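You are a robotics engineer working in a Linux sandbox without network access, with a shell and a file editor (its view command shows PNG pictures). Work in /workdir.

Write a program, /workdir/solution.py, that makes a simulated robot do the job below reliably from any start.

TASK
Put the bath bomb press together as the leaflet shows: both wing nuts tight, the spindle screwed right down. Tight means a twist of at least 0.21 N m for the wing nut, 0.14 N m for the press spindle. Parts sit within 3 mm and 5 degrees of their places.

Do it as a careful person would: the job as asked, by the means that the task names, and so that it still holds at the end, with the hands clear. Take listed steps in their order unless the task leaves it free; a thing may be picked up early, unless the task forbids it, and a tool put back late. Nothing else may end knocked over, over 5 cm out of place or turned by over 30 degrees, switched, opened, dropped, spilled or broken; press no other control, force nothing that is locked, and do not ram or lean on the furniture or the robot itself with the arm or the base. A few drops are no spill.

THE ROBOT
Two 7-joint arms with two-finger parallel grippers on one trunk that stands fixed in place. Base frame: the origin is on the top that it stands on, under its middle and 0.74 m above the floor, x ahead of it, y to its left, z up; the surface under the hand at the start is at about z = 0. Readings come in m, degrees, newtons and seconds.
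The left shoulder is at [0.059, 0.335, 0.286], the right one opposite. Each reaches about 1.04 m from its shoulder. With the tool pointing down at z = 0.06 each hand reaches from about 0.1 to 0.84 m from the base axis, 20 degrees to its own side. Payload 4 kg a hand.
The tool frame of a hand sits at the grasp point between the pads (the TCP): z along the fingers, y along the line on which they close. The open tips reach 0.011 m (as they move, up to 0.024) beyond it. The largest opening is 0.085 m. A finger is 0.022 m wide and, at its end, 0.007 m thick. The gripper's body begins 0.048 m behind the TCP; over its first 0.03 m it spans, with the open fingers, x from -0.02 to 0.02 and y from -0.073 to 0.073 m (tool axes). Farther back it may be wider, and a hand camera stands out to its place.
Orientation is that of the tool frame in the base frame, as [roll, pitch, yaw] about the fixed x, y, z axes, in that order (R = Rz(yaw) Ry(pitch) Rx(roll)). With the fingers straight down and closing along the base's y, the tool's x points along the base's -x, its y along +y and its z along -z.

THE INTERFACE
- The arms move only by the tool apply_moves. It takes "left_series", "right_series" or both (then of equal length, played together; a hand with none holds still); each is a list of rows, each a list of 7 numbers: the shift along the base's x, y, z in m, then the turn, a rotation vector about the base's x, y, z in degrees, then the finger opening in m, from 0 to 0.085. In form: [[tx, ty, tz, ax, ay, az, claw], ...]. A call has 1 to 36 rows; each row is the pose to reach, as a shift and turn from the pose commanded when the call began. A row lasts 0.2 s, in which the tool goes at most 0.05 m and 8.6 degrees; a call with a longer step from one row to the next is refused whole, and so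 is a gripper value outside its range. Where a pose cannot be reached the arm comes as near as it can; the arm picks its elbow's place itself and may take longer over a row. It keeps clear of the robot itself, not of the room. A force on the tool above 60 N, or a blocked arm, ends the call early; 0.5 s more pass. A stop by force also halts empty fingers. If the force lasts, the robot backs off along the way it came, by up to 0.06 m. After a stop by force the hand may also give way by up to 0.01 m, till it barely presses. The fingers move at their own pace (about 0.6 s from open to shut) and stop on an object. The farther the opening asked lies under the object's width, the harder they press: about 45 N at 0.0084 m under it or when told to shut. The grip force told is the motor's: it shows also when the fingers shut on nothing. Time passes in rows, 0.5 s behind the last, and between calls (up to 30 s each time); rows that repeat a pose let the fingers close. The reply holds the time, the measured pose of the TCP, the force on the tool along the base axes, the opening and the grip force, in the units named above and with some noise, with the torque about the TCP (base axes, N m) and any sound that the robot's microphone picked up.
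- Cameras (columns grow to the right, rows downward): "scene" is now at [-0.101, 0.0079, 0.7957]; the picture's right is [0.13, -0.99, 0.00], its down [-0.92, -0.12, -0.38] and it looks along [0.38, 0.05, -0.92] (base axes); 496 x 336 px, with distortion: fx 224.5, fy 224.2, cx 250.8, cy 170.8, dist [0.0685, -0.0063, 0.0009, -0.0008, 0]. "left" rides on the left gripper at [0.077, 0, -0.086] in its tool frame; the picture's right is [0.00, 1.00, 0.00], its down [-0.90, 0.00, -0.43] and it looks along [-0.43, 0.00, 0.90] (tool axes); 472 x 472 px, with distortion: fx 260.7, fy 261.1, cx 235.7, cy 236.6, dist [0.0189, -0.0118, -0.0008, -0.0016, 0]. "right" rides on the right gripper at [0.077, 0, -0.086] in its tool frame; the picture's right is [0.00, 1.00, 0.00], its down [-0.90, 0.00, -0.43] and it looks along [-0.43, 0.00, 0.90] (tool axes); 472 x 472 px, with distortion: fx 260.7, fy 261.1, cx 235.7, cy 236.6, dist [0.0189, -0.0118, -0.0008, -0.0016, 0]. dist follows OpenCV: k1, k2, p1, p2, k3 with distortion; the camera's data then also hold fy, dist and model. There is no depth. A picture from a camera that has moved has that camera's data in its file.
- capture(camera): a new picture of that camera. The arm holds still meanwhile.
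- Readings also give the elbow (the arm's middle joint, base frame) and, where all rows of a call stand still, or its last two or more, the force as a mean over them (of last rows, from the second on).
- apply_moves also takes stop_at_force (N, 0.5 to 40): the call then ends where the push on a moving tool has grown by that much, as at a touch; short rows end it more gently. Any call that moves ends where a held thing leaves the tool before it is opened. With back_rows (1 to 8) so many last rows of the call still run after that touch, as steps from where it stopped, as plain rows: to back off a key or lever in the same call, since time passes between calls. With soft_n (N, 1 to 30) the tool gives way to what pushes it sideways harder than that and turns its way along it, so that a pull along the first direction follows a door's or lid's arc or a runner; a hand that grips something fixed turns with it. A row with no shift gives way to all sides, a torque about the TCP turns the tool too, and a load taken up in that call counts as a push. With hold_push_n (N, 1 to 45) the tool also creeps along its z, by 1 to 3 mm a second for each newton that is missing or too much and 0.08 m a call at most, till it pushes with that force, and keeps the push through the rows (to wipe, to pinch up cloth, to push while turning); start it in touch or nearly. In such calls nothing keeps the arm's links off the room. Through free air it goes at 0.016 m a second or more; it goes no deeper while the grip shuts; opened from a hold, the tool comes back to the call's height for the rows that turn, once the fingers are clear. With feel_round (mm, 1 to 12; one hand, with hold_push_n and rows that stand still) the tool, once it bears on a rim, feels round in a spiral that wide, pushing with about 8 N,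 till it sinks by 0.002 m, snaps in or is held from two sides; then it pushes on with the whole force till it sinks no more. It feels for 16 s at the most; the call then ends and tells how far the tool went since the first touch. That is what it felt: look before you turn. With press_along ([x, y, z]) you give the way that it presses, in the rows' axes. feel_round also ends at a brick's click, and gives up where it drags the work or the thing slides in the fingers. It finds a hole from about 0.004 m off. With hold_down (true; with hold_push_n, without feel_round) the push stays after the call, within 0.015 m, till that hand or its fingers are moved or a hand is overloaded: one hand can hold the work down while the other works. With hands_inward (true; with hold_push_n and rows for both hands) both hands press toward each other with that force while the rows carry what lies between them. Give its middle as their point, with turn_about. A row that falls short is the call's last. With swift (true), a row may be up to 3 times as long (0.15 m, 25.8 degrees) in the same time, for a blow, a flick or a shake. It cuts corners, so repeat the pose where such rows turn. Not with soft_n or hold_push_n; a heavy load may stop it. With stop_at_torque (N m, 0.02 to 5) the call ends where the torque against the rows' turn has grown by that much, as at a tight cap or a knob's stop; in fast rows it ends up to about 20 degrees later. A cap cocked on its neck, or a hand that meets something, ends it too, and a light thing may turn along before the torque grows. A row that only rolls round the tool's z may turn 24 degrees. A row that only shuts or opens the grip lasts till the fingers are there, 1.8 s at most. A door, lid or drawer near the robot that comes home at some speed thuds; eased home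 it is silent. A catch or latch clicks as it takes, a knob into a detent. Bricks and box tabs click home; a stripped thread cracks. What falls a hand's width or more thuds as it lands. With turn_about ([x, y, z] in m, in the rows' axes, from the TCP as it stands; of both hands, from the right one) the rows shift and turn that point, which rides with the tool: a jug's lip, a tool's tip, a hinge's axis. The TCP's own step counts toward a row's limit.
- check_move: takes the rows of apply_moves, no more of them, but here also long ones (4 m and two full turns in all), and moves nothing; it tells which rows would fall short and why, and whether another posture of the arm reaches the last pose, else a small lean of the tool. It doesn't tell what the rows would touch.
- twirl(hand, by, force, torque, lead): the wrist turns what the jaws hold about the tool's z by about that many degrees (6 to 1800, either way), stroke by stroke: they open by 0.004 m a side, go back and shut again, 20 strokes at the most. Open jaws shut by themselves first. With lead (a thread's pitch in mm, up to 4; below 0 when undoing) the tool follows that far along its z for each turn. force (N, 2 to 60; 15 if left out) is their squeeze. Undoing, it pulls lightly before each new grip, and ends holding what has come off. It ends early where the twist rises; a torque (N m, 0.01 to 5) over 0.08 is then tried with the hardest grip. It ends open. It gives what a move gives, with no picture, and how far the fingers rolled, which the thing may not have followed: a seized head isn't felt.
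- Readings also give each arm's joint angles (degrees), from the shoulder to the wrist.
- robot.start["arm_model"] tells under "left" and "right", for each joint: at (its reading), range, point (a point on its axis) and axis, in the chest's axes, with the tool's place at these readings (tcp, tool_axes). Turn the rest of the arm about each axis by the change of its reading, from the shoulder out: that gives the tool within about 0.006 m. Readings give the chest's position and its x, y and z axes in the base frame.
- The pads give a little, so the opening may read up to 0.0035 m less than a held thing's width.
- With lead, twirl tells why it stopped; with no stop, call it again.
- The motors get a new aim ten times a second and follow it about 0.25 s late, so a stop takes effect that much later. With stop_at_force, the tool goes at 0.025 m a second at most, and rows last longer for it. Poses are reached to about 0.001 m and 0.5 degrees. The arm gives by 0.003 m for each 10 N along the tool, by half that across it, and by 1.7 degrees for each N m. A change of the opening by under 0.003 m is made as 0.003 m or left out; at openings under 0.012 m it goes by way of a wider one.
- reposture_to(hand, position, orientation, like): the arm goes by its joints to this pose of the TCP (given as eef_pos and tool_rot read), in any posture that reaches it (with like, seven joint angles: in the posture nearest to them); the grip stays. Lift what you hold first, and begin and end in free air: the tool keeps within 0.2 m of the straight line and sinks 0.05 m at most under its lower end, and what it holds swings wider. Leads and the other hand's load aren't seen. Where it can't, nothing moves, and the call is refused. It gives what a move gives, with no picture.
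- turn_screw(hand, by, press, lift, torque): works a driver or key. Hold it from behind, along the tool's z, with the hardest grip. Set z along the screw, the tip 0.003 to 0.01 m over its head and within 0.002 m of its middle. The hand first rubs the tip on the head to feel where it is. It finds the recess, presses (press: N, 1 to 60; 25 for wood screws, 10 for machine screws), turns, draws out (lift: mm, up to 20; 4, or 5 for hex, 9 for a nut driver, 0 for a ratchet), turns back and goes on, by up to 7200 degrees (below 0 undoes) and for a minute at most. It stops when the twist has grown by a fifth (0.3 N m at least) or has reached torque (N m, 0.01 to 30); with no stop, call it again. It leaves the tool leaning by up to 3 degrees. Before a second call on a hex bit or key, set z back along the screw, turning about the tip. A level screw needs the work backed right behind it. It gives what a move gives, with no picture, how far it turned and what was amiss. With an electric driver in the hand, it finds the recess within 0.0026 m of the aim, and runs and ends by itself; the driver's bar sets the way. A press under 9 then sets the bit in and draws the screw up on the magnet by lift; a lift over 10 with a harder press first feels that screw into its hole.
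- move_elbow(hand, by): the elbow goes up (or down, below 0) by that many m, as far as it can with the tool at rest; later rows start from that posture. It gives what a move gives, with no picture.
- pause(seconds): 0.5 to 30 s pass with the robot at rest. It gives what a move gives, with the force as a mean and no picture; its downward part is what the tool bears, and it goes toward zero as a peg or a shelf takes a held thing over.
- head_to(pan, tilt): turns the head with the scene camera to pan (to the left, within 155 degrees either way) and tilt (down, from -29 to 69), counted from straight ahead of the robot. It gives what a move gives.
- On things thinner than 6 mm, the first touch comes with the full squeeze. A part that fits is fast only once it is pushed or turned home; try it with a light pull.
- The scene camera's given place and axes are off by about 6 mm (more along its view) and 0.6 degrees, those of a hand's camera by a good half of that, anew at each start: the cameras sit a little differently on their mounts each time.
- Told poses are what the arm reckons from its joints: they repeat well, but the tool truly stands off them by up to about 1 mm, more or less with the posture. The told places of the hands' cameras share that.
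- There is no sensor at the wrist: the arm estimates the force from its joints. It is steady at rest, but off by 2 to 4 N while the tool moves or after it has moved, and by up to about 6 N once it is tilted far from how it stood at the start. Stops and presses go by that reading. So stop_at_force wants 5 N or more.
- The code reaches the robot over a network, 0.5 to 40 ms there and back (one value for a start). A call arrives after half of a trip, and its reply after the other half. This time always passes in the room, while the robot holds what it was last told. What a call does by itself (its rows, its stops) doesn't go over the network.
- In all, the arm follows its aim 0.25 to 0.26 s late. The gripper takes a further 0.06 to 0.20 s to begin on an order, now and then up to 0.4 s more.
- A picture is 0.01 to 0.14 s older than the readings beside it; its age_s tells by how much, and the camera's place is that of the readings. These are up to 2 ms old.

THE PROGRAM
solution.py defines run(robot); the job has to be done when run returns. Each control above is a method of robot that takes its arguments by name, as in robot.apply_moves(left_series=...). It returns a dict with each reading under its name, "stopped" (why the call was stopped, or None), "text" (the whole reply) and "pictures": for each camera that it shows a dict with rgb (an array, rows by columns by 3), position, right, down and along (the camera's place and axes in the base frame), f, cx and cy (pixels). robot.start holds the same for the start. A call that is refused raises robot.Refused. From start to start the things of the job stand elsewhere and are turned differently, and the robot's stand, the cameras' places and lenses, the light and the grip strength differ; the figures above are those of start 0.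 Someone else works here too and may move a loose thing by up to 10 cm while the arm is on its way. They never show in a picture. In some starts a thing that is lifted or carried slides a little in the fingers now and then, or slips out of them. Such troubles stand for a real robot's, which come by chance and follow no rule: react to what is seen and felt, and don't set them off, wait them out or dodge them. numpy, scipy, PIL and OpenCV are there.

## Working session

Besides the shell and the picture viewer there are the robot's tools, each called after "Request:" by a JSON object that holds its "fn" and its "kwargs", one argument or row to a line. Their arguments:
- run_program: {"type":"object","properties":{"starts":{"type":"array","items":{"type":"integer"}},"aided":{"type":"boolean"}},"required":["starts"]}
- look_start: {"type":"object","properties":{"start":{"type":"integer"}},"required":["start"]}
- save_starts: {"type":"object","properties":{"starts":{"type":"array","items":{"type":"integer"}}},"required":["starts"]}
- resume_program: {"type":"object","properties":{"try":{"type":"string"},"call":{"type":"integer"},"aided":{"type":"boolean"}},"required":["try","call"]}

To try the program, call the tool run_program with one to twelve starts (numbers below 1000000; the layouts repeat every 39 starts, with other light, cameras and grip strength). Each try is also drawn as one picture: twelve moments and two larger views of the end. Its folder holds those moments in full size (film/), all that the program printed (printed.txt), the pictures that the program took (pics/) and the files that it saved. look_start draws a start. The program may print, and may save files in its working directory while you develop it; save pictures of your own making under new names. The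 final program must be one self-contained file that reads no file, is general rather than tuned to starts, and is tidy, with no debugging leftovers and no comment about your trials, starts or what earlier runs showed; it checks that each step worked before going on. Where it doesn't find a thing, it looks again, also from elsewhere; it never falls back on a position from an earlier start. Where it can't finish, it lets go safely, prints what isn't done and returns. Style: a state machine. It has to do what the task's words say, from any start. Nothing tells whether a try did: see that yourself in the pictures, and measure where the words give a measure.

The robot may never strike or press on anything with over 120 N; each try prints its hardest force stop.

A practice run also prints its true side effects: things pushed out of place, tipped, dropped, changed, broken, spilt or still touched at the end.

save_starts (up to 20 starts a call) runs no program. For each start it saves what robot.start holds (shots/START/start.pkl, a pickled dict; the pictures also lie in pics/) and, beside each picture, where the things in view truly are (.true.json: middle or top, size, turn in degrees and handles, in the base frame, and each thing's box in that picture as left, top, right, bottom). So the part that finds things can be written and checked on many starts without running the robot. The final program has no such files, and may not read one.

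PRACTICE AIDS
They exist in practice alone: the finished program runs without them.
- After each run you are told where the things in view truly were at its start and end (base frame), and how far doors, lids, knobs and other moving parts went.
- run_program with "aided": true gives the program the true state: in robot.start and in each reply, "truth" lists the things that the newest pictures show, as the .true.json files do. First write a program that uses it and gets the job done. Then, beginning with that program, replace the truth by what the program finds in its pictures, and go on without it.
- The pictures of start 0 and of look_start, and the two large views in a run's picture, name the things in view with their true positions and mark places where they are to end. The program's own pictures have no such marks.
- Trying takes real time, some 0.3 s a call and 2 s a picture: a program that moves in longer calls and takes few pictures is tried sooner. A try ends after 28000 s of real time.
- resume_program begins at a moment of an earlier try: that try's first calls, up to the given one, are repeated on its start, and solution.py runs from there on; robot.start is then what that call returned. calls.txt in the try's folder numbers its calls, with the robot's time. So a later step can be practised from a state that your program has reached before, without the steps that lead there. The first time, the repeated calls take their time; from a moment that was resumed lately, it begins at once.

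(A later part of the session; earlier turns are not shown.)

```bash
cd /workdir; python3 -c "
import json,pickle
for i in range(20):
    d=json.load(open(f'shots/{i}/pics/000_scene.true.json'))
    print('---',i, [k for k in d if k!='things'])
    for o in d['things']: print('  ',o['name'].ljust(22),o['centre'],o['size'],o['yaw'],o['tilt'],o['foot_top_z'], {k:v for k,v in o.items() if k not in ('name','centre','size','yaw','tilt','foot_top_z','box')} or '')
"
```

```text
--- 0 ['time_s']
   press base             [0.265, 0.102, 0.085] [0.19, 0.11, 0.169] 19.0 0 [0.0, 0.169] 
   riser ring             [0.291, 0.339, 0.015] [0.058, 0.058, 0.014] 59.0 0 [0.008, 0.022] 
   lower die              [0.25, 0.457, 0.027] [0.048, 0.048, 0.038] 96.0 0 [0.008, 0.046] 
   mould sleeve           [0.372, 0.287, 0.039] [0.056, 0.056, 0.062] -89.0 0 [0.008, 0.07] 
   upper die              [0.432, 0.435, 0.028] [0.048, 0.048, 0.048] 100.0 12 [-0.001, 0.057] 
   press platen           [0.266, -0.181, 0.024] [0.17, 0.04, 0.008] -97.0 0 [0.02, 0.028] 
   cross bar              [0.33, -0.188, 0.029] [0.17, 0.03, 0.018] -97.0 0 [0.02, 0.038] 
   return spring          [0.37, 0.367, 0.059] [0.02, 0.02, 0.102] -89.0 0 [0.008, 0.11] 
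   return spring          [0.368, 0.442, 0.059] [0.02, 0.02, 0.102] -89.0 0 [0.008, 0.11] 
   press spindle          [0.436, -0.291, 0.021] [0.048, 0.042, 0.076] 153.0 90 [0.0, 0.042] 
   wing nut               [0.412, -0.035, 0.007] [0.033, 0.014, 0.02] -96.0 90 [0.0, 0.014] 
   wing nut               [0.408, -0.109, 0.015] [0.033, 0.014, 0.02] -112.0 90 [0.008, 0.022] 
   leaflet                [0.588, 0.098, 0.133] [0.42, 0.193, 0.265] -99.0 0 [0.0, 0.265] 
   bar and nut board      [0.325, -0.188, 0.021] [0.24, 0.18, 0.042] -97.0 0 [0.0, 0.042] 
   die and spring board   [0.325, 0.366, 0.018] [0.24, 0.18, 0.036] -89.0 0 [0.0, 0.036] 
--- 1 ['time_s']
   press base             [0.186, 0.032, 0.085] [0.19, 0.11, 0.169] 11.0 0 [0.0, 0.169] 
   riser ring             [0.169, 0.203, 0.015] [0.058, 0.058, 0.014] -92.0 0 [0.008, 0.022] 
   lower die              [0.175, 0.363, 0.027] [0.048, 0.048, 0.038] -92.0 0 [0.008, 0.046] 
   mould sleeve           [0.305, 0.214, 0.039] [0.056, 0.056, 0.062] -38.0 0 [0.008, 0.07] 
   upper die              [0.186, 0.292, 0.032] [0.048, 0.048, 0.048] 142.0 0 [0.008, 0.056] 
   press platen           [0.208, -0.275, 0.024] [0.17, 0.04, 0.008] -65.0 0 [0.02, 0.028] 
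   cross bar              [0.266, -0.247, 0.029] [0.17, 0.03, 0.018] -65.0 0 [0.02, 0.038] 
   return spring          [0.265, 0.279, 0.059] [0.02, 0.02, 0.102] -92.0 0 [0.008, 0.11] 
   return spring          [0.268, 0.354, 0.059] [0.02, 0.02, 0.102] -92.0 0 [0.008, 0.11] 
   press spindle          [0.34, -0.257, 0.046] [0.048, 0.042, 0.076] -146.0 3 [0.007, 0.085] 
   wing nut               [0.335, -0.084, 0.007] [0.033, 0.014, 0.02] -164.0 90 [0.0, 0.014] 
   wing nut               [0.34, -0.174, 0.007] [0.033, 0.014, 0.02] 153.0 90 [-0.005, 0.018] 
   leaflet                [0.519, 0.018, 0.133] [0.42, 0.193, 0.265] -87.0 0 [0.0, 0.265] 
   bar and nut board      [0.262, -0.249, 0.021] [0.24, 0.18, 0.042] -65.0 0 [0.0, 0.042] 
   die and spring board   [0.22, 0.281, 0.018] [0.24, 0.18, 0.036] -92.0 0 [0.0, 0.036] 
--- 2 ['time_s']
   press base             [0.248, 0.138, 0.085] [0.19, 0.11, 0.169] 2.0 0 [0.0, 0.169] 
   riser ring             [0.24, 0.306, 0.012] [0.058, 0.058, 0.014] 105.0 11 [0.0, 0.025] 
   lower die              [0.405, 0.523, 0.024] [0.048, 0.048, 0.038] 129.0 12 [-0.002, 0.049] 
   mould sleeve           [0.444, 0.312, 0.035] [0.056, 0.056, 0.062] 137.0 9 [-0.001, 0.071] 
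   upper die              [0.273, 0.406, 0.032] [0.048, 0.048, 0.048] -78.0 0 [0.008, 0.056] 
   press platen           [0.208, -0.075, 0.024] [0.17, 0.04, 0.008] -104.0 0 [0.02, 0.028] 
   cross bar              [0.271, -0.091, 0.029] [0.17, 0.03, 0.018] -104.0 0 [0.02, 0.038] 
   return spring          [0.364, 0.426, 0.059] [0.02, 0.02, 0.102] -78.0 0 [0.008, 0.11] 
   press spindle          [0.453, -0.141, 0.021] [0.048, 0.042, 0.076] -2.0 90 [0.0, 0.042] 
   wing nut               [0.384, -0.038, 0.007] [0.033, 0.014, 0.02] 107.0 90 [-0.005, 0.018] 
   wing nut               [0.332, -0.086, 0.017] [0.033, 0.014, 0.02] -104.0 0 [0.008, 0.027] 
   bar and nut board      [0.266, -0.09, 0.021] [0.24, 0.18, 0.042] -104.0 0 [0.0, 0.042] 
   leaflet                [0.623, 0.117, 0.133] [0.42, 0.193, 0.265] -90.0 0 [0.0, 0.265] 
   die and spring board   [0.32, 0.416, 0.018] [0.24, 0.18, 0.036] -78.0 0 [0.0, 0.036] 
--- 3 ['time_s']
   press base             [0.26, 0.131, 0.085] [0.19, 0.11, 0.169] -165.0 0 [0.0, 0.169] 
   riser ring             [0.316, 0.334, 0.015] [0.058, 0.058, 0.014] 18.0 0 [0.008, 0.022] 
   lower die              [0.244, 0.489, 0.027] [0.048, 0.048, 0.038] 69.0 0 [0.008, 0.046] 
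   mould sleeve           [0.418, 0.352, 0.035] [0.056, 0.056, 0.062] 166.0 10 [0.0, 0.071] 
   upper die              [0.314, 0.421, 0.032] [0.048, 0.048, 0.048] -2.0 0 [0.008, 0.056] 
   press platen           [0.266, -0.113, 0.024] [0.17, 0.04, 0.008] -94.0 0 [0.02, 0.028] 
   cross bar              [0.331, -0.117, 0.029] [0.17, 0.03, 0.018] -94.0 0 [0.02, 0.038] 
   return spring          [0.362, 0.405, 0.059] [0.02, 0.02, 0.102] -103.0 0 [0.008, 0.11] 
   return spring          [0.379, 0.478, 0.059] [0.02, 0.02, 0.102] -103.0 0 [0.008, 0.11] 
   press spindle          [0.348, -0.256, 0.015] [0.048, 0.042, 0.076] 89.0 75 [-0.025, 0.055] 
   wing nut               [0.39, 0.011, 0.007] [0.033, 0.014, 0.02] -86.0 90 [-0.005, 0.018] 
   wing nut               [0.388, -0.07, 0.015] [0.033, 0.014, 0.02] -19.0 90 [0.008, 0.022] 
   leaflet                [0.635, 0.205, 0.133] [0.42, 0.193, 0.265] -90.0 0 [0.0, 0.265] 
   die and spring board   [0.318, 0.415, 0.018] [0.24, 0.18, 0.036] -103.0 0 [0.0, 0.036] 
   bar and nut board      [0.326, -0.117, 0.021] [0.24, 0.18, 0.042] -94.0 0 [0.0, 0.042] 
--- 4 ['time_s']
   press base             [0.265, -0.039, 0.085] [0.19, 0.11, 0.169] 165.0 0 [0.0, 0.169] 
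   riser ring             [0.256, 0.187, 0.015] [0.058, 0.058, 0.014] -149.0 0 [0.008, 0.022] 
   lower die              [0.343, 0.267, 0.027] [0.048, 0.048, 0.038] -107.0 0 [0.008, 0.046] 
   mould sleeve           [0.434, 0.146, 0.036] [0.056, 0.056, 0.062] -137.0 12 [-0.002, 0.074] 
   upper die              [0.246, 0.277, 0.028] [0.048, 0.048, 0.048] -79.0 13 [-0.002, 0.059] 
   press platen           [0.199, -0.29, 0.024] [0.17, 0.04, 0.008] -102.0 0 [0.02, 0.028] 
   cross bar              [0.262, -0.303, 0.029] [0.17, 0.03, 0.018] -102.0 0 [0.02, 0.038] 
   return spring          [0.395, 0.252, 0.059] [0.02, 0.02, 0.102] -99.0 0 [0.008, 0.11] 
   return spring          [0.406, 0.326, 0.059] [0.02, 0.02, 0.102] -99.0 0 [0.008, 0.11] 
   press spindle          [0.442, -0.262, 0.021] [0.048, 0.042, 0.076] -17.0 90 [0.0, 0.042] 
   wing nut               [0.327, -0.235, 0.014] [0.033, 0.014, 0.02] 85.0 90 [0.003, 0.026] 
   wing nut               [0.342, -0.288, 0.015] [0.033, 0.014, 0.02] 74.0 90 [0.008, 0.022] 
   leaflet                [0.591, -0.054, 0.133] [0.42, 0.193, 0.265] -90.0 0 [0.0, 0.265] 
   bar and nut board      [0.257, -0.302, 0.021] [0.24, 0.18, 0.042] -102.0 0 [0.0, 0.042] 
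   die and spring board   [0.35, 0.259, 0.018] [0.24, 0.18, 0.036] -99.0 0 [0.0, 0.036] 
--- 5 ['time_s']
   press base             [0.253, 0.17, 0.085] [0.19, 0.11, 0.169] 25.0 0 [0.0, 0.169] 
   riser ring             [0.16, 0.409, 0.015] [0.058, 0.058, 0.014] -2.0 0 [0.008, 0.022] 
   lower die              [0.276, 0.542, 0.024] [0.048, 0.048, 0.038] 102.0 13 [-0.001, 0.049] 
   mould sleeve           [0.351, 0.337, 0.036] [0.056, 0.056, 0.062] 60.0 12 [-0.002, 0.075] 
   upper die              [0.238, 0.421, 0.032] [0.048, 0.048, 0.048] 166.0 0 [0.008, 0.056] 
   press platen           [0.127, -0.118, 0.024] [0.17, 0.04, 0.008] -83.0 0 [0.02, 0.028] 
   cross bar              [0.191, -0.11, 0.029] [0.17, 0.03, 0.018] -83.0 0 [0.02, 0.038] 
   return spring          [0.294, 0.407, 0.059] [0.02, 0.02, 0.102] -92.0 0 [0.008, 0.11] 
   return spring          [0.296, 0.482, 0.059] [0.02, 0.02, 0.102] -92.0 0 [0.008, 0.11] 
   press spindle          [0.275, -0.196, 0.021] [0.048, 0.042, 0.076] 120.0 90 [0.0, 0.042] 
   wing nut               [0.251, 0.017, 0.015] [0.033, 0.014, 0.02] -11.0 90 [0.007, 0.022] 
   wing nut               [0.246, -0.083, 0.017] [0.033, 0.014, 0.02] -83.0 0 [0.008, 0.027] 
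   leaflet                [0.525, 0.067, 0.133] [0.42, 0.193, 0.265] -92.0 0 [0.0, 0.265] 
   bar and nut board      [0.186, -0.111, 0.021] [0.24, 0.18, 0.042] -83.0 0 [0.0, 0.042] 
   die and spring board   [0.249, 0.409, 0.018] [0.24, 0.18, 0.036] -92.0 0 [0.0, 0.036] 
--- 6 ['time_s']
   press base             [0.259, 0.078, 0.085] [0.19, 0.11, 0.169] 91.0 0 [0.0, 0.169] 
   riser ring             [0.252, 0.277, 0.015] [0.058, 0.058, 0.014] -27.0 0 [0.008, 0.022] 
   lower die              [0.305, 0.466, 0.024] [0.048, 0.048, 0.038] 78.0 15 [-0.002, 0.05] 
   mould sleeve           [0.45, 0.296, 0.035] [0.056, 0.056, 0.062] 176.0 10 [-0.001, 0.071] 
   upper die              [0.327, 0.36, 0.032] [0.048, 0.048, 0.048] 1.0 0 [0.008, 0.056] 
   press platen           [0.198, -0.166, 0.024] [0.17, 0.04, 0.008] -86.0 0 [0.02, 0.028] 
   cross bar              [0.262, -0.162, 0.029] [0.17, 0.03, 0.018] -86.0 0 [0.02, 0.038] 
   return spring          [0.38, 0.341, 0.059] [0.02, 0.02, 0.102] -85.0 0 [0.008, 0.11] 
   return spring          [0.374, 0.416, 0.059] [0.02, 0.02, 0.102] -85.0 0 [0.008, 0.11] 
   press spindle          [0.338, -0.282, 0.028] [0.048, 0.042, 0.076] -124.0 90 [0.007, 0.049] 
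   wing nut               [0.324, -0.056, 0.015] [0.033, 0.014, 0.02] -66.0 90 [0.007, 0.022] 
   wing nut               [0.359, -0.133, 0.007] [0.033, 0.014, 0.02] 49.0 90 [-0.005, 0.018] 
   leaflet                [0.546, -0.054, 0.133] [0.42, 0.193, 0.265] -94.0 0 [0.0, 0.265] 
   die and spring board   [0.335, 0.338, 0.018] [0.24, 0.18, 0.036] -85.0 0 [0.0, 0.036] 
   bar and nut board      [0.257, -0.162, 0.021] [0.24, 0.18, 0.042] -86.0 0 [0.0, 0.042] 
--- 7 ['time_s']
   press base             [0.29, -0.072, 0.085] [0.19, 0.11, 0.169] 71.0 0 [0.0, 0.169] 
   riser ring             [0.193, 0.107, 0.015] [0.058, 0.058, 0.014] -24.0 0 [0.008, 0.022] 
   lower die              [0.383, 0.241, 0.023] [0.048, 0.048, 0.038] 78.0 12 [-0.001, 0.048] 
   mould sleeve           [0.187, 0.231, 0.039] [0.056, 0.056, 0.062] -156.0 0 [0.008, 0.07] 
   upper die              [0.303, 0.313, 0.028] [0.048, 0.048, 0.048] 74.0 12 [-0.001, 0.058] 
   press platen           [0.197, -0.35, 0.024] [0.17, 0.04, 0.008] -91.0 0 [0.02, 0.028] 
   cross bar              [0.262, -0.351, 0.029] [0.17, 0.03, 0.018] -91.0 0 [0.02, 0.038] 
   return spring          [0.321, 0.174, 0.059] [0.02, 0.02, 0.102] -89.0 0 [0.008, 0.11] 
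   return spring          [0.321, 0.249, 0.059] [0.02, 0.02, 0.102] -89.0 0 [0.008, 0.11] 
   press spindle          [0.415, -0.433, 0.021] [0.048, 0.042, 0.076] -82.0 90 [0.0, 0.042] 
   wing nut               [0.387, -0.245, 0.007] [0.033, 0.014, 0.02] 141.0 90 [0.0, 0.014] 
   wing nut               [0.308, -0.359, 0.015] [0.033, 0.014, 0.02] -96.0 90 [0.008, 0.022] 
   leaflet                [0.548, -0.143, 0.133] [0.42, 0.193, 0.265] -97.0 0 [0.0, 0.265] 
   bar and nut board      [0.257, -0.351, 0.021] [0.24, 0.18, 0.042] -91.0 0 [0.0, 0.042] 
   die and spring board   [0.276, 0.173, 0.018] [0.24, 0.18, 0.036] -89.0 0 [0.0, 0.036] 
--- 8 ['time_s']
   press base             [0.198, 0.03, 0.085] [0.19, 0.11, 0.169] 154.0 0 [0.0, 0.169] 
   riser ring             [0.266, 0.228, 0.015] [0.058, 0.058, 0.014] -74.0 0 [0.008, 0.022] 
   lower die              [0.253, 0.401, 0.027] [0.048, 0.048, 0.038] 90.0 0 [0.008, 0.046] 
   mould sleeve           [0.374, 0.247, 0.039] [0.056, 0.056, 0.062] -9.0 0 [0.008, 0.07] 
   upper die              [0.276, 0.324, 0.032] [0.048, 0.048, 0.048] -101.0 0 [0.008, 0.056] 
   press platen           [0.181, -0.267, 0.024] [0.17, 0.04, 0.008] -92.0 0 [0.02, 0.028] 
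   cross bar              [0.246, -0.269, 0.029] [0.17, 0.03, 0.018] -92.0 0 [0.02, 0.038] 
   return spring          [0.367, 0.306, 0.059] [0.02, 0.02, 0.102] -101.0 0 [0.008, 0.11] 
   return spring          [0.381, 0.38, 0.059] [0.02, 0.02, 0.102] -101.0 0 [0.008, 0.11] 
   press spindle          [0.411, -0.263, 0.021] [0.048, 0.042, 0.076] 62.0 90 [0.0, 0.042] 
   wing nut               [0.37, -0.19, 0.007] [0.033, 0.014, 0.02] 164.0 90 [0.0, 0.014] 
   wing nut               [0.305, -0.252, 0.017] [0.033, 0.014, 0.02] -92.0 0 [0.008, 0.027] 
   leaflet                [0.578, 0.027, 0.133] [0.42, 0.193, 0.265] -89.0 0 [0.0, 0.265] 
   bar and nut board      [0.241, -0.269, 0.021] [0.24, 0.18, 0.042] -92.0 0 [0.0, 0.042] 
   die and spring board   [0.323, 0.315, 0.018] [0.24, 0.18, 0.036] -101.0 0 [0.0, 0.036] 
--- 9 ['time_s']
   press base             [0.254, 0.015, 0.085] [0.19, 0.11, 0.169] -86.0 0 [0.0, 0.169] 
   riser ring             [0.219, 0.165, 0.015] [0.058, 0.058, 0.014] -104.0 0 [0.008, 0.022] 
   lower die              [0.205, 0.399, 0.024] [0.048, 0.048, 0.038] -35.0 13 [-0.002, 0.05] 
   mould sleeve           [0.276, 0.274, 0.039] [0.056, 0.056, 0.062] -111.0 0 [0.008, 0.07] 
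   upper die              [0.287, 0.403, 0.029] [0.048, 0.048, 0.048] 70.0 14 [-0.001, 0.059] 
   press platen           [0.203, -0.255, 0.024] [0.17, 0.04, 0.008] -96.0 0 [0.02, 0.028] 
   cross bar              [0.268, -0.263, 0.029] [0.17, 0.03, 0.018] -96.0 0 [0.02, 0.038] 
   return spring          [0.331, 0.259, 0.059] [0.02, 0.02, 0.102] -100.0 0 [0.008, 0.11] 
   return spring          [0.344, 0.333, 0.059] [0.02, 0.02, 0.102] -100.0 0 [0.008, 0.11] 
   press spindle          [0.417, -0.291, 0.021] [0.048, 0.042, 0.076] -164.0 90 [0.0, 0.042] 
   wing nut               [0.347, -0.175, 0.015] [0.033, 0.014, 0.02] 90.0 90 [0.008, 0.022] 
   wing nut               [0.328, -0.286, 0.015] [0.033, 0.014, 0.02] 177.0 90 [0.008, 0.022] 
   leaflet                [0.575, 0.12, 0.133] [0.42, 0.193, 0.265] -92.0 0 [0.0, 0.265] 
   die and spring board   [0.286, 0.267, 0.018] [0.24, 0.18, 0.036] -100.0 0 [0.0, 0.036] 
   bar and nut board      [0.263, -0.262, 0.021] [0.24, 0.18, 0.042] -96.0 0 [0.0, 0.042] 
--- 10 ['time_s']
   press base             [0.151, 0.16, 0.085] [0.19, 0.11, 0.169] -88.0 0 [0.0, 0.169] 
   riser ring             [0.167, 0.335, 0.013] [0.058, 0.058, 0.014] 175.0 12 [0.0, 0.026] 
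   mould sleeve           [0.307, 0.339, 0.039] [0.056, 0.056, 0.062] -130.0 0 [0.008, 0.07] 
   upper die              [0.226, 0.461, 0.032] [0.048, 0.048, 0.048] -89.0 0 [0.008, 0.056] 
   press platen           [0.16, -0.091, 0.024] [0.17, 0.04, 0.008] -111.0 0 [0.02, 0.028] 
   cross bar              [0.221, -0.114, 0.029] [0.17, 0.03, 0.018] -111.0 0 [0.02, 0.038] 
   return spring          [0.322, 0.433, 0.059] [0.02, 0.02, 0.102] -97.0 0 [0.008, 0.11] 
   return spring          [0.331, 0.507, 0.059] [0.02, 0.02, 0.102] -97.0 0 [0.008, 0.11] 
   press spindle          [0.296, -0.202, 0.015] [0.048, 0.042, 0.076] 175.0 75 [-0.025, 0.055] 
   wing nut               [0.315, -0.036, 0.014] [0.033, 0.014, 0.02] 12.0 90 [0.003, 0.026] 
   wing nut               [0.282, -0.117, 0.017] [0.033, 0.014, 0.02] -111.0 0 [0.008, 0.027] 
   bar and nut board      [0.216, -0.113, 0.021] [0.24, 0.18, 0.042] -111.0 0 [0.0, 0.042] 
   leaflet                [0.525, 0.174, 0.133] [0.42, 0.193, 0.265] -91.0 0 [0.0, 0.265] 
   die and spring board   [0.277, 0.438, 0.018] [0.24, 0.18, 0.036] -97.0 0 [0.0, 0.036] 
--- 11 ['time_s']
   press base             [0.2, 0.091, 0.085] [0.19, 0.11, 0.169] -168.0 0 [0.0, 0.169] 
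   riser ring             [0.381, 0.495, 0.012] [0.058, 0.058, 0.014] -174.0 11 [-0.001, 0.026] 
   lower die              [0.227, 0.256, 0.027] [0.048, 0.048, 0.038] 95.0 0 [0.008, 0.046] 
   mould sleeve           [0.277, 0.333, 0.039] [0.056, 0.056, 0.062] 176.0 0 [0.008, 0.07] 
   upper die              [0.191, 0.354, 0.029] [0.048, 0.048, 0.048] -178.0 16 [0.0, 0.059] 
   press platen           [0.228, -0.12, 0.024] [0.17, 0.04, 0.008] -90.0 0 [0.02, 0.028] 
   cross bar              [0.293, -0.12, 0.029] [0.17, 0.03, 0.018] -90.0 0 [0.02, 0.038] 
   return spring          [0.337, 0.361, 0.059] [0.02, 0.02, 0.102] -90.0 0 [0.008, 0.11] 
   return spring          [0.337, 0.436, 0.059] [0.02, 0.02, 0.102] -90.0 0 [0.008, 0.11] 
   press spindle          [0.399, -0.254, 0.021] [0.048, 0.042, 0.076] -19.0 90 [0.0, 0.042] 
   wing nut               [0.366, 0.011, 0.01] [0.033, 0.014, 0.02] 142.0 0 [0.0, 0.02] 
   wing nut               [0.374, -0.122, 0.014] [0.033, 0.014, 0.02] -73.0 90 [0.003, 0.026] 
   leaflet                [0.564, 0.137, 0.133] [0.42, 0.193, 0.265] -93.0 0 [0.0, 0.265] 
   bar and nut board      [0.288, -0.12, 0.021] [0.24, 0.18, 0.042] -90.0 0 [0.0, 0.042] 
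   die and spring board   [0.292, 0.361, 0.018] [0.24, 0.18, 0.036] -90.0 0 [0.0, 0.036] 
--- 12 ['time_s']
   press base             [0.257, 0.179, 0.085] [0.19, 0.11, 0.169] -159.0 0 [0.0, 0.169] 
   riser ring             [0.195, 0.344, 0.015] [0.058, 0.058, 0.014] -100.0 0 [0.008, 0.022] 
   lower die              [0.239, 0.535, 0.027] [0.048, 0.048, 0.038] -21.0 0 [0.008, 0.046] 
   mould sleeve           [0.286, 0.327, 0.039] [0.056, 0.056, 0.062] -100.0 0 [0.008, 0.07] 
   upper die              [0.241, 0.445, 0.032] [0.048, 0.048, 0.048] 77.0 0 [0.008, 0.056] 
   press platen           [0.116, -0.103, 0.024] [0.17, 0.04, 0.008] -87.0 0 [0.02, 0.028] 
   cross bar              [0.181, -0.099, 0.029] [0.17, 0.03, 0.018] -87.0 0 [0.02, 0.038] 
   return spring          [0.301, 0.406, 0.059] [0.02, 0.02, 0.102] -100.0 0 [0.008, 0.11] 
   return spring          [0.314, 0.48, 0.059] [0.02, 0.02, 0.102] -100.0 0 [0.008, 0.11] 
   press spindle          [0.341, -0.105, 0.021] [0.048, 0.042, 0.076] 102.0 90 [0.0, 0.042] 
   wing nut               [0.205, 0.02, 0.015] [0.033, 0.014, 0.02] 122.0 90 [0.008, 0.022] 
   wing nut               [0.267, -0.015, 0.007] [0.033, 0.014, 0.02] -49.0 88 [-0.005, 0.019] 
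   leaflet                [0.494, 0.214, 0.133] [0.42, 0.193, 0.265] -93.0 0 [0.0, 0.265] 
   bar and nut board      [0.176, -0.099, 0.021] [0.24, 0.18, 0.042] -87.0 0 [0.0, 0.042] 
   die and spring board   [0.256, 0.414, 0.018] [0.24, 0.18, 0.036] -100.0 0 [0.0, 0.036] 
--- 13 ['time_s']
   press base             [0.193, 0.157, 0.085] [0.19, 0.11, 0.169] -24.0 0 [0.0, 0.169] 
   riser ring             [0.275, 0.328, 0.015] [0.058, 0.058, 0.014] -98.0 0 [0.008, 0.022] 
   lower die              [0.259, 0.499, 0.027] [0.048, 0.048, 0.038] -27.0 0 [0.008, 0.046] 
   mould sleeve           [0.26, 0.415, 0.039] [0.056, 0.056, 0.062] 111.0 0 [0.008, 0.07] 
   upper die              [0.337, 0.487, 0.032] [0.048, 0.048, 0.048] 105.0 0 [0.008, 0.056] 
   press platen           [0.228, -0.099, 0.024] [0.17, 0.04, 0.008] -101.0 0 [0.02, 0.028] 
   cross bar              [0.292, -0.112, 0.029] [0.17, 0.03, 0.018] -101.0 0 [0.02, 0.038] 
   return spring          [0.378, 0.394, 0.059] [0.02, 0.02, 0.102] -98.0 0 [0.008, 0.11] 
   return spring          [0.388, 0.468, 0.059] [0.02, 0.02, 0.102] -98.0 0 [0.008, 0.11] 
   press spindle          [0.368, -0.17, 0.021] [0.048, 0.042, 0.076] 31.0 90 [0.0, 0.042] 
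   wing nut               [0.349, -0.002, 0.015] [0.033, 0.014, 0.02] 114.0 90 [0.008, 0.022] 
   wing nut               [0.37, -0.086, 0.015] [0.033, 0.014, 0.02] 19.0 90 [0.008, 0.022] 
   bar and nut board      [0.287, -0.111, 0.021] [0.24, 0.18, 0.042] -101.0 0 [0.0, 0.042] 
   leaflet                [0.566, 0.255, 0.133] [0.42, 0.193, 0.265] -90.0 0 [0.0, 0.265] 
   die and spring board   [0.333, 0.4, 0.018] [0.24, 0.18, 0.036] -98.0 0 [0.0, 0.036] 
--- 14 ['time_s']
   press base             [0.213, 0.13, 0.085] [0.19, 0.11, 0.169] 31.0 0 [0.0, 0.169] 
   riser ring             [0.215, 0.295, 0.015] [0.058, 0.058, 0.014] -141.0 0 [0.008, 0.022] 
   lower die              [0.383, 0.411, 0.024] [0.048, 0.048, 0.038] 164.0 13 [-0.001, 0.049] 
   mould sleeve           [0.222, 0.419, 0.039] [0.056, 0.056, 0.062] -150.0 0 [0.008, 0.07] 
   upper die              [0.279, 0.516, 0.028] [0.048, 0.048, 0.048] -7.0 12 [-0.001, 0.058] 
   press platen           [0.148, -0.145, 0.024] [0.17, 0.04, 0.008] -77.0 0 [0.02, 0.028] 
   cross bar              [0.211, -0.13, 0.029] [0.17, 0.03, 0.018] -77.0 0 [0.02, 0.038] 
   return spring          [0.326, 0.38, 0.059] [0.02, 0.02, 0.102] -88.0 0 [0.008, 0.11] 
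   return spring          [0.323, 0.455, 0.059] [0.02, 0.02, 0.102] -88.0 0 [0.008, 0.11] 
   press spindle          [0.324, -0.186, 0.021] [0.048, 0.042, 0.076] -178.0 90 [0.0, 0.042] 
   wing nut               [0.25, -0.01, 0.015] [0.033, 0.014, 0.02] 63.0 90 [0.008, 0.022] 
   wing nut               [0.247, -0.069, 0.015] [0.033, 0.014, 0.02] 124.0 90 [0.008, 0.022] 
   leaflet                [0.552, 0.107, 0.133] [0.42, 0.193, 0.265] -84.0 0 [0.0, 0.265] 
   die and spring board   [0.281, 0.378, 0.018] [0.24, 0.18, 0.036] -88.0 0 [0.0, 0.036] 
   bar and nut board      [0.206, -0.131, 0.021] [0.24, 0.18, 0.042] -77.0 0 [0.0, 0.042] 
--- 15 ['time_s']
   press base             [0.27, 0.02, 0.085] [0.19, 0.11, 0.169] -84.0 0 [0.0, 0.169] 
   riser ring             [0.261, 0.205, 0.015] [0.058, 0.058, 0.014] -93.0 0 [0.008, 0.022] 
   lower die              [0.296, 0.419, 0.024] [0.048, 0.048, 0.038] -7.0 12 [0.0, 0.048] 
   mould sleeve           [0.347, 0.175, 0.039] [0.056, 0.056, 0.062] 156.0 0 [0.008, 0.07] 
   upper die              [0.228, 0.293, 0.032] [0.048, 0.048, 0.048] 110.0 0 [0.008, 0.056] 
   press platen           [0.202, -0.224, 0.024] [0.17, 0.04, 0.008] -88.0 0 [0.02, 0.028] 
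   cross bar              [0.267, -0.221, 0.029] [0.17, 0.03, 0.018] -88.0 0 [0.02, 0.038] 
   return spring          [0.358, 0.281, 0.059] [0.02, 0.02, 0.102] -93.0 0 [0.008, 0.11] 
   return spring          [0.361, 0.356, 0.059] [0.02, 0.02, 0.102] -93.0 0 [0.008, 0.11] 
   press spindle          [0.341, -0.345, 0.028] [0.048, 0.042, 0.076] 138.0 90 [0.007, 0.049] 
   wing nut               [0.392, -0.106, 0.007] [0.033, 0.014, 0.02] 29.0 90 [0.0, 0.014] 
   wing nut               [0.324, -0.199, 0.017] [0.033, 0.014, 0.02] -88.0 0 [0.008, 0.027] 
   leaflet                [0.564, 0.104, 0.133] [0.42, 0.193, 0.265] -96.0 0 [0.0, 0.265] 
   die and spring board   [0.313, 0.283, 0.018] [0.24, 0.18, 0.036] -93.0 0 [0.0, 0.036] 
   bar and nut board      [0.262, -0.222, 0.021] [0.24, 0.18, 0.042] -88.0 0 [0.0, 0.042] 
--- 16 ['time_s']
   press base             [0.271, -0.017, 0.085] [0.19, 0.11, 0.169] -39.0 0 [0.0, 0.169] 
   riser ring             [0.209, 0.16, 0.015] [0.058, 0.058, 0.014] -88.0 0 [0.008, 0.022] 
   lower die              [0.207, 0.35, 0.027] [0.048, 0.048, 0.038] 173.0 0 [0.008, 0.046] 
   mould sleeve           [0.341, 0.174, 0.039] [0.056, 0.056, 0.062] 40.0 0 [0.008, 0.07] 
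   upper die              [0.206, 0.24, 0.032] [0.048, 0.048, 0.048] -88.0 0 [0.008, 0.056] 
   press platen           [0.192, -0.313, 0.024] [0.17, 0.04, 0.008] -87.0 0 [0.02, 0.028] 
   cross bar              [0.257, -0.31, 0.029] [0.17, 0.03, 0.018] -87.0 0 [0.02, 0.038] 
   return spring          [0.299, 0.243, 0.059] [0.02, 0.02, 0.102] -88.0 0 [0.008, 0.11] 
   return spring          [0.296, 0.318, 0.059] [0.02, 0.02, 0.102] -88.0 0 [0.008, 0.11] 
   press spindle          [0.345, -0.35, 0.021] [0.048, 0.042, 0.076] 69.0 90 [0.0, 0.042] 
   wing nut               [0.31, -0.221, 0.017] [0.033, 0.014, 0.02] -87.0 0 [0.008, 0.027] 
   wing nut               [0.314, -0.286, 0.017] [0.033, 0.014, 0.02] -87.0 0 [0.008, 0.027] 
   leaflet                [0.532, -0.063, 0.133] [0.42, 0.193, 0.265] -91.0 0 [0.0, 0.265] 
   bar and nut board      [0.252, -0.31, 0.021] [0.24, 0.18, 0.042] -87.0 0 [0.0, 0.042] 
--- 17 ['time_s']
   press base             [0.24, 0.194, 0.085] [0.19, 0.11, 0.169] 84.0 0 [0.0, 0.169] 
   riser ring             [0.241, 0.366, 0.015] [0.058, 0.058, 0.014] -82.0 0 [0.008, 0.022] 
   lower die              [0.184, 0.538, 0.027] [0.048, 0.048, 0.038] 171.0 0 [0.008, 0.046] 
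   mould sleeve           [0.355, 0.409, 0.039] [0.056, 0.056, 0.062] -87.0 0 [0.008, 0.07] 
   upper die              [0.198, 0.452, 0.032] [0.048, 0.048, 0.048] 159.0 0 [0.008, 0.056] 
   press platen           [0.214, -0.09, 0.024] [0.17, 0.04, 0.008] -115.0 0 [0.02, 0.028] 
   cross bar              [0.273, -0.117, 0.029] [0.17, 0.03, 0.018] -115.0 0 [0.02, 0.038] 
   return spring          [0.322, 0.458, 0.059] [0.02, 0.02, 0.102] -82.0 0 [0.008, 0.11] 
   return spring          [0.311, 0.532, 0.059] [0.02, 0.02, 0.102] -82.0 0 [0.008, 0.11] 
   press spindle          [0.409, -0.167, 0.021] [0.048, 0.042, 0.076] 114.0 90 [0.0, 0.042] 
   wing nut               [0.381, -0.031, 0.007] [0.033, 0.014, 0.02] -53.0 87 [-0.005, 0.02] 
   wing nut               [0.374, -0.077, 0.015] [0.033, 0.014, 0.02] -142.0 90 [0.008, 0.022] 
   leaflet                [0.549, 0.264, 0.133] [0.42, 0.193, 0.265] -89.0 0 [0.0, 0.265] 
   bar and nut board      [0.268, -0.115, 0.021] [0.24, 0.18, 0.042] -115.0 0 [0.0, 0.042] 
   die and spring board   [0.277, 0.452, 0.018] [0.24, 0.18, 0.036] -82.0 0 [0.0, 0.036] 
--- 18 ['time_s']
   press base             [0.216, 0.138, 0.085] [0.19, 0.11, 0.169] -105.0 0 [0.0, 0.169] 
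   riser ring             [0.23, 0.314, 0.015] [0.058, 0.058, 0.014] -94.0 0 [0.008, 0.022] 
   lower die              [0.283, 0.509, 0.027] [0.048, 0.048, 0.038] -104.0 0 [0.008, 0.046] 
   mould sleeve           [0.361, 0.251, 0.035] [0.056, 0.056, 0.062] 81.0 9 [-0.002, 0.072] 
   upper die              [0.396, 0.466, 0.028] [0.048, 0.048, 0.048] -90.0 12 [-0.001, 0.057] 
   press platen           [0.182, -0.107, 0.024] [0.17, 0.04, 0.008] -90.0 0 [0.02, 0.028] 
   cross bar              [0.247, -0.108, 0.029] [0.17, 0.03, 0.018] -90.0 0 [0.02, 0.038] 
   return spring          [0.328, 0.387, 0.059] [0.02, 0.02, 0.102] -94.0 0 [0.008, 0.11] 
   return spring          [0.333, 0.462, 0.059] [0.02, 0.02, 0.102] -94.0 0 [0.008, 0.11] 
   press spindle          [0.276, -0.26, 0.016] [0.048, 0.042, 0.076] 136.0 73 [-0.021, 0.053] 
   wing nut               [0.32, -0.017, 0.015] [0.033, 0.014, 0.02] -106.0 90 [0.008, 0.022] 
   wing nut               [0.338, -0.105, 0.009] [0.033, 0.014, 0.02] -32.0 73 [-0.007, 0.026] 
   leaflet                [0.526, 0.159, 0.133] [0.42, 0.193, 0.265] -86.0 0 [0.0, 0.265] 
   bar and nut board      [0.242, -0.108, 0.021] [0.24, 0.18, 0.042] -90.0 0 [0.0, 0.042] 
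   die and spring board   [0.283, 0.39, 0.018] [0.24, 0.18, 0.036] -94.0 0 [0.0, 0.036] 
--- 19 ['time_s']
   press base             [0.31, -0.027, 0.085] [0.19, 0.11, 0.169] -40.0 0 [0.0, 0.169] 
   riser ring             [0.316, 0.181, 0.015] [0.058, 0.058, 0.014] -73.0 0 [0.008, 0.022] 
   lower die              [0.286, 0.353, 0.027] [0.048, 0.048, 0.038] -40.0 0 [0.008, 0.046] 
   mould sleeve           [0.431, 0.227, 0.039] [0.056, 0.056, 0.062] 30.0 0 [0.008, 0.07] 
   upper die              [0.267, 0.255, 0.032] [0.048, 0.048, 0.048] 145.0 0 [0.008, 0.056] 
   press platen           [0.182, -0.315, 0.024] [0.17, 0.04, 0.008] -77.0 0 [0.02, 0.028] 
   cross bar              [0.246, -0.301, 0.029] [0.17, 0.03, 0.018] -77.0 0 [0.02, 0.038] 
   return spring          [0.381, 0.285, 0.059] [0.02, 0.02, 0.102] -73.0 0 [0.008, 0.11] 
   return spring          [0.359, 0.357, 0.059] [0.02, 0.02, 0.102] -73.0 0 [0.008, 0.11] 
   press spindle          [0.352, -0.365, 0.028] [0.048, 0.042, 0.076] -34.0 90 [0.007, 0.049] 
   wing nut               [0.325, -0.238, 0.007] [0.033, 0.014, 0.02] -102.0 89 [-0.005, 0.019] 
   wing nut               [0.393, -0.199, 0.007] [0.033, 0.014, 0.02] 142.0 90 [0.0, 0.014] 
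   leaflet                [0.602, -0.068, 0.133] [0.42, 0.193, 0.265] -85.0 0 [0.0, 0.265] 
   bar and nut board      [0.241, -0.302, 0.021] [0.24, 0.18, 0.042] -77.0 0 [0.0, 0.042] 
   die and spring board   [0.338, 0.272, 0.018] [0.24, 0.18, 0.036] -73.0 0 [0.0, 0.036] 
```

```bash
cd /workdir; python3 -c "
import json,pickle
for i in range(20,39):
    d=json.load(open(f'shots/{i}/pics/000_scene.true.json'))
    print('---',i)
    for o in d['things']:
        if o['name'] in ('press platen','cross bar'): continue
        print('  ',o['name'][:12].ljust(12),o['centre'],o['yaw'],o['tilt'])
"
mkdir -p dev; cat > dev/montage.py <<'EOF'
import sys, cv2, numpy as np
def montage(ims, cols, scale=1.0, labels=None):
    ims=[cv2.resize(i,None,fx=scale,fy=scale,interpolation=cv2.INTER_CUBIC if scale>1 else cv2.INTER_AREA) if scale!=1 else i.copy() for i in ims]
    h=max(i.shape[0] for i in ims); w=max(i.shape[1] for i in ims)
    rows=(len(ims)+cols-1)//cols
    out=np.zeros((rows*h,cols*w,3),np.uint8)
    for k,i in enumerate(ims):
        if i.ndim==2: i=cv2.cvtColor(i,cv2.COLOR_GRAY2BGR)
        if labels: cv2.putText(i,str(labels[k]),(3,14),cv2.FONT_HERSHEY_SIMPLEX,0.45,(0,255,255),1)
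        out[k//cols*h:k//cols*h+i.shape[0],k%cols*w:k%cols*w+i.shape[1]]=i
    return out
if __name__=='__main__':
    out,cols,scale=sys.argv[1],int(sys.argv[2]),float(sys.argv[3])
    fs=sys.argv[4:]
    cv2.imwrite(out,montage([cv2.imread(f) for f in fs],cols,scale,[f.split('/')[-1][:-4] for f in fs]))
EOF
python3 -c "
import pickle,cv2,sys
sys.path.insert(0,'dev')
from montage import montage
ims=[pickle.load(open(f'shots/{i}/start.pkl','rb'))['pictures']['scene']['rgb'][:,:,::-1].copy() for i in [0,2,5,7,10,16]]
cv2.imwrite('/tmp/m.png',montage(ims,3,1.0))
"
```

```text
--- 20
   press base   [0.208, 0.008, 0.085] -25.0 0
   riser ring   [0.205, 0.169, 0.015] -146.0 0
   lower die    [0.199, 0.364, 0.027] 56.0 0
   mould sleeve [0.321, 0.183, 0.039] 78.0 0
   upper die    [0.385, 0.303, 0.028] 37.0 12
   return sprin [0.322, 0.288, 0.059] -90.0 0
   return sprin [0.322, 0.363, 0.059] -90.0 0
   press spindl [0.424, -0.314, 0.021] -40.0 90
   wing nut     [0.351, -0.1, 0.007] 126.0 90
   wing nut     [0.351, -0.251, 0.007] 69.0 90
   leaflet      [0.579, -0.013, 0.133] -91.0 0
   bar and nut  [0.249, -0.267, 0.021] -91.0 0
--- 21
   press base   [0.374, -0.032, 0.085] 6.0 0
   riser ring   [0.392, 0.191, 0.015] 22.0 0
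   lower die    [0.445, 0.354, 0.024] 20.0 13
   mould sleeve [0.32, 0.262, 0.039] 30.0 0
   upper die    [0.312, 0.363, 0.032] 95.0 0
   return sprin [0.404, 0.281, 0.059] -75.0 0
   return sprin [0.385, 0.353, 0.059] -75.0 0
   press spindl [0.473, -0.367, 0.021] -29.0 90
   wing nut     [0.355, -0.135, 0.007] 113.0 93
   wing nut     [0.375, -0.242, 0.017] -81.0 0
   leaflet      [0.61, -0.046, 0.133] -86.0 0
   bar and nut  [0.316, -0.272, 0.021] -81.0 0
   die and spri [0.361, 0.269, 0.018] -75.0 0
--- 22
   press base   [0.228, 0.122, 0.085] -94.0 0
   riser ring   [0.291, 0.283, 0.015] -66.0 0
   lower die    [0.212, 0.431, 0.027] 102.0 0
   mould sleeve [0.393, 0.285, 0.035] -76.0 10
   upper die    [0.321, 0.516, 0.028] 154.0 11
   return sprin [0.333, 0.375, 0.059] -93.0 0
   return sprin [0.336, 0.45, 0.059] -93.0 0
   press spindl [0.375, -0.261, 0.028] -158.0 90
   wing nut     [0.352, -0.029, 0.014] 150.0 90
   wing nut     [0.388, -0.102, 0.007] -158.0 88
   leaflet      [0.534, 0.019, 0.133] -85.0 0
   bar and nut  [0.293, -0.138, 0.021] -87.0 0
   die and spri [0.288, 0.377, 0.018] -93.0 0
--- 23
   press base   [0.254, 0.022, 0.085] 98.0 0
   riser ring   [0.198, 0.242, 0.015] 166.0 0
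   lower die    [0.218, 0.404, 0.027] 119.0 0
   mould sleeve [0.285, 0.22, 0.039] 24.0 0
   upper die    [0.288, 0.387, 0.032] -9.0 0
   return sprin [0.34, 0.312, 0.059] -98.0 0
   return sprin [0.351, 0.387, 0.059] -98.0 0
   press spindl [0.392, -0.325, 0.018] 139.0 83
   wing nut     [0.367, -0.164, 0.017] -93.0 0
   wing nut     [0.391, -0.221, 0.015] -173.0 90
   leaflet      [0.571, 0.037, 0.133] -93.0 0
   bar and nut  [0.3, -0.245, 0.021] -93.0 0
   die and spri [0.296, 0.319, 0.018] -98.0 0
--- 24
   press base   [0.264, -0.014, 0.085] 159.0 0
   riser ring   [0.251, 0.233, 0.015] 40.0 0
   lower die    [0.282, 0.347, 0.027] -22.0 0
   mould sleeve [0.421, 0.357, 0.035] -8.0 10
   upper die    [0.428, 0.117, 0.028] 29.0 12
   return sprin [0.371, 0.249, 0.059] -81.0 0
   return sprin [0.359, 0.323, 0.059] -81.0 0
   press spindl [0.487, -0.338, 0.021] 170.0 90
   wing nut     [0.421, -0.158, 0.015] 170.0 90
   wing nut     [0.416, -0.257, 0.014] -91.0 90
   bar and nut  [0.372, -0.282, 0.021] -76.0 0
   leaflet      [0.613, -0.058, 0.133] -92.0 0
   die and spri [0.326, 0.242, 0.018] -81.0 0
--- 25
   press base   [0.221, 0.023, 0.085] -101.0 0
   riser ring   [0.199, 0.203, 0.015] 172.0 0
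   lower die    [0.38, 0.41, 0.023] 156.0 11
   mould sleeve [0.195, 0.311, 0.036] -36.0 11
   upper die    [0.228, 0.394, 0.032] -7.0 0
   return sprin [0.342, 0.276, 0.059] -99.0 0
   return sprin [0.354, 0.35, 0.059] -99.0 0
   press spindl [0.385, -0.319, 0.015] -153.0 75
   wing nut     [0.368, -0.036, 0.007] -59.0 90
   wing nut     [0.331, -0.2, 0.015] -152.0 90
   leaflet      [0.563, -0.004, 0.133] -88.0 0
   bar and nut  [0.272, -0.247, 0.021] -92.0 0
   die and spri [0.298, 0.283, 0.018] -99.0 0
--- 26
   press base   [0.256, 0.029, 0.085] 127.0 0
   riser ring   [0.328, 0.28, 0.012] -109.0 10
   lower die    [0.324, 0.376, 0.024] 10.0 13
   mould sleeve [0.183, 0.328, 0.039] 71.0 0
   upper die    [0.202, 0.415, 0.032] -11.0 0
   return sprin [0.266, 0.296, 0.059] -90.0 0
   return sprin [0.266, 0.371, 0.059] -90.0 0
   press spindl [0.369, -0.388, 0.015] 157.0 75
   wing nut     [0.33, -0.195, 0.015] -26.0 90
   wing nut     [0.368, -0.24, 0.007] -155.0 87
   leaflet      [0.518, 0.127, 0.133] -90.0 0
   bar and nut  [0.271, -0.244, 0.021] -80.0 0
   die and spri [0.221, 0.296, 0.018] -90.0 0
--- 27
   press base   [0.33, 0.182, 0.085] -136.0 0
   riser ring   [0.287, 0.354, 0.015] 9.0 0
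   mould sleeve [0.408, 0.357, 0.039] -43.0 0
   upper die    [0.294, 0.438, 0.032] 64.0 0
   return sprin [0.428, 0.428, 0.059] -97.0 0
   return sprin [0.437, 0.502, 0.059] -97.0 0
   press spindl [0.44, -0.092, 0.021] -98.0 90
   wing nut     [0.35, -0.085, 0.014] 61.0 90
   wing nut     [0.283, -0.158, 0.015] -32.0 90
   die and spri [0.383, 0.433, 0.018] -97.0 0
   leaflet      [0.608, 0.161, 0.133] -91.0 0
   bar and nut  [0.244, -0.11, 0.021] -122.0 0
--- 28
   press base   [0.363, -0.015, 0.085] 33.0 0
   riser ring   [0.345, 0.17, 0.015] -90.0 0
   lower die    [0.369, 0.32, 0.027] -96.0 0
   mould sleeve [0.438, 0.171, 0.039] -90.0 0
   upper die    [0.29, 0.328, 0.029] -172.0 16
   return sprin [0.437, 0.251, 0.059] -90.0 0
   return sprin [0.436, 0.326, 0.059] -90.0 0
   press spindl [0.325, -0.4, 0.047] -126.0 0
   wing nut     [0.391, -0.145, 0.007] 1.0 90
   wing nut     [0.387, -0.325, 0.015] -88.0 90
   leaflet      [0.617, 0.031, 0.133] -92.0 0
   bar and nut  [0.312, -0.311, 0.021] -126.0 0
   die and spri [0.392, 0.251, 0.018] -90.0 0
--- 29
   press base   [0.266, 0.178, 0.085] 21.0 0
   riser ring   [0.215, 0.343, 0.015] 32.0 0
   mould sleeve [0.332, 0.321, 0.035] 84.0 10
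   return sprin [0.287, 0.443, 0.059] -92.0 0
   return sprin [0.289, 0.518, 0.059] -92.0 0
   press spindl [0.301, -0.208, 0.015] -148.0 75
   wing nut     [0.278, 0.0, 0.017] -101.0 0
   wing nut     [0.29, -0.063, 0.014] -54.0 86
   leaflet      [0.523, 0.091, 0.133] -91.0 0
   bar and nut  [0.2, -0.072, 0.021] -101.0 0
   die and spri [0.242, 0.444, 0.018] -92.0 0
--- 30
   press base   [0.253, 0.025, 0.085] -90.0 0
   riser ring   [0.238, 0.39, 0.015] 66.0 0
   lower die    [0.255, 0.279, 0.027] 170.0 0
   mould sleeve [0.368, 0.184, 0.036] -16.0 11
   upper die    [0.185, 0.291, 0.032] -5.0 0
   return sprin [0.312, 0.267, 0.059] -95.0 0
   return sprin [0.319, 0.342, 0.059] -95.0 0
   press spindl [0.402, -0.351, 0.021] 136.0 90
   wing nut     [0.374, -0.052, 0.007] 24.0 90
   wing nut     [0.317, -0.186, 0.007] 34.0 90
   leaflet      [0.538, -0.06, 0.133] -95.0 0
   bar and nut  [0.219, -0.236, 0.021] -84.0 0
   die and spri [0.268, 0.271, 0.018] -95.0 0
--- 31
   press base   [0.31, 0.14, 0.085] 14.0 0
   riser ring   [0.251, 0.293, 0.015] -87.0 0
   lower die    [0.235, 0.505, 0.024] 81.0 13
   mould sleeve [0.389, 0.26, 0.036] 78.0 10
   upper die    [0.185, 0.392, 0.028] -133.0 12
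   return sprin [0.34, 0.378, 0.059] -87.0 0
   return sprin [0.336, 0.452, 0.059] -87.0 0
   press spindl [0.328, -0.207, 0.015] -130.0 75
   wing nut     [0.251, -0.013, 0.017] -87.0 0
   wing nut     [0.275, -0.098, 0.015] 76.0 90
   leaflet      [0.536, 0.145, 0.133] -89.0 0
   die and spri [0.295, 0.375, 0.018] -87.0 0
   bar and nut  [0.193, -0.101, 0.021] -87.0 0
--- 32
   press base   [0.352, 0.174, 0.085] 155.0 0
   riser ring   [0.323, 0.323, 0.015] 69.0 0
   lower die    [0.234, 0.555, 0.025] -54.0 17
   mould sleeve [0.414, 0.565, 0.035] -6.0 9
   upper die    [0.235, 0.421, 0.032] -103.0 0
   return sprin [0.366, 0.433, 0.059] -88.0 0
   return sprin [0.363, 0.508, 0.059] -88.0 0
   press spindl [0.34, -0.166, 0.028] -41.0 90
   wing nut     [0.29, 0.01, 0.015] 90.0 90
   wing nut     [0.303, -0.094, 0.015] -85.0 90
   bar and nut  [0.247, -0.085, 0.021] -89.0 0
   die and spri [0.321, 0.431, 0.018] -88.0 0
   leaflet      [0.6, 0.271, 0.133] -94.0 0
--- 33
   press base   [0.278, -0.006, 0.085] 170.0 0
   riser ring   [0.238, 0.166, 0.014] 135.0 15
   lower die    [0.372, 0.34, 0.024] 127.0 12
   mould sleeve [0.345, 0.222, 0.039] 77.0 0
   upper die    [0.192, 0.249, 0.032] 112.0 0
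   return sprin [0.315, 0.297, 0.059] -84.0 0
   return sprin [0.308, 0.372, 0.059] -84.0 0
   press spindl [0.325, -0.361, 0.015] -85.0 75
   wing nut     [0.338, -0.127, 0.009] -96.0 78
   wing nut     [0.338, -0.201, 0.007] -46.0 88
   leaflet      [0.527, -0.042, 0.133] -99.0 0
   bar and nut  [0.239, -0.224, 0.021] -94.0 0
--- 34
   press base   [0.242, 0.136, 0.085] -78.0 0
   riser ring   [0.252, 0.314, 0.015] -94.0 0
   lower die    [0.251, 0.501, 0.027] -48.0 0
   mould sleeve [0.401, 0.279, 0.036] 110.0 11
   upper die    [0.205, 0.39, 0.029] 67.0 16
   return sprin [0.351, 0.386, 0.059] -94.0 0
   return sprin [0.357, 0.461, 0.059] -94.0 0
   press spindl [0.43, -0.177, 0.021] 14.0 90
   wing nut     [0.291, -0.014, 0.015] 43.0 90
   wing nut     [0.274, -0.109, 0.015] 99.0 90
   leaflet      [0.559, 0.18, 0.133] -88.0 0
   bar and nut  [0.23, -0.136, 0.021] -75.0 0
   die and spri [0.306, 0.39, 0.018] -94.0 0
--- 35
   press base   [0.254, 0.143, 0.085] -164.0 0
   riser ring   [0.24, 0.3, 0.015] -90.0 0
   lower die    [0.267, 0.519, 0.023] 134.0 11
   mould sleeve [0.368, 0.313, 0.039] -153.0 0
   upper die    [0.254, 0.389, 0.032] 42.0 0
   return sprin [0.333, 0.38, 0.059] -90.0 0
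   return sprin [0.333, 0.455, 0.059] -90.0 0
   press spindl [0.285, -0.211, 0.022] 56.0 75
   wing nut     [0.331, -0.035, 0.017] -103.0 0
   wing nut     [0.341, -0.112, 0.014] 116.0 90
   leaflet      [0.537, 0.102, 0.133] -96.0 0
   die and spri [0.288, 0.38, 0.018] -90.0 0
   bar and nut  [0.251, -0.104, 0.021] -103.0 0
--- 36
   press base   [0.203, -0.012, 0.085] -154.0 0
   riser ring   [0.214, 0.149, 0.015] -173.0 0
   lower die    [0.198, 0.354, 0.027] 128.0 0
   mould sleeve [0.34, 0.188, 0.039] -81.0 0
   upper die    [0.386, 0.301, 0.028] -86.0 12
   return sprin [0.328, 0.267, 0.059] -81.0 0
   return sprin [0.316, 0.341, 0.059] -81.0 0
   press spindl [0.361, -0.363, 0.015] -162.0 75
   wing nut     [0.36, -0.209, 0.015] 4.0 90
   wing nut     [0.373, -0.282, 0.007] -38.0 90
   leaflet      [0.563, -0.113, 0.133] -86.0 0
   bar and nut  [0.259, -0.292, 0.021] -106.0 0
   die and spri [0.283, 0.26, 0.018] -81.0 0
--- 37
   press base   [0.251, 0.132, 0.085] -151.0 0
   riser ring   [0.228, 0.311, 0.015] -90.0 0
   lower die    [0.231, 0.519, 0.025] -73.0 16
   mould sleeve [0.321, 0.31, 0.039] -90.0 0
   upper die    [0.228, 0.391, 0.032] -90.0 0
   return sprin [0.321, 0.39, 0.059] -90.0 0
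   return sprin [0.321, 0.465, 0.059] -90.0 0
   press spindl [0.22, -0.261, 0.015] 89.0 75
   wing nut     [0.295, -0.012, 0.015] 87.0 90
   wing nut     [0.346, -0.089, 0.007] 51.0 90
   leaflet      [0.527, 0.193, 0.133] -83.0 0
   bar and nut  [0.205, -0.117, 0.021] -96.0 0
   die and spri [0.276, 0.39, 0.018] -90.0 0
--- 38
   press base   [0.245, 0.07, 0.085] -95.0 0
   riser ring   [0.25, 0.266, 0.015] -100.0 0
   lower die    [0.265, 0.443, 0.027] 46.0 0
   mould sleeve [0.369, 0.246, 0.039] -63.0 0
   upper die    [0.299, 0.346, 0.032] 169.0 0
   return sprin [0.356, 0.329, 0.059] -100.0 0
   return sprin [0.369, 0.403, 0.059] -100.0 0
   press spindl [0.425, -0.264, 0.021] 75.0 90
   wing nut     [0.259, -0.104, 0.015] 89.0 90
   wing nut     [0.312, -0.219, 0.015] 159.0 90
   leaflet      [0.575, 0.102, 0.133] -80.0 0
   die and spri [0.312, 0.336, 0.018] -100.0 0
   bar and nut  [0.228, -0.198, 0.021] -83.0 0
```

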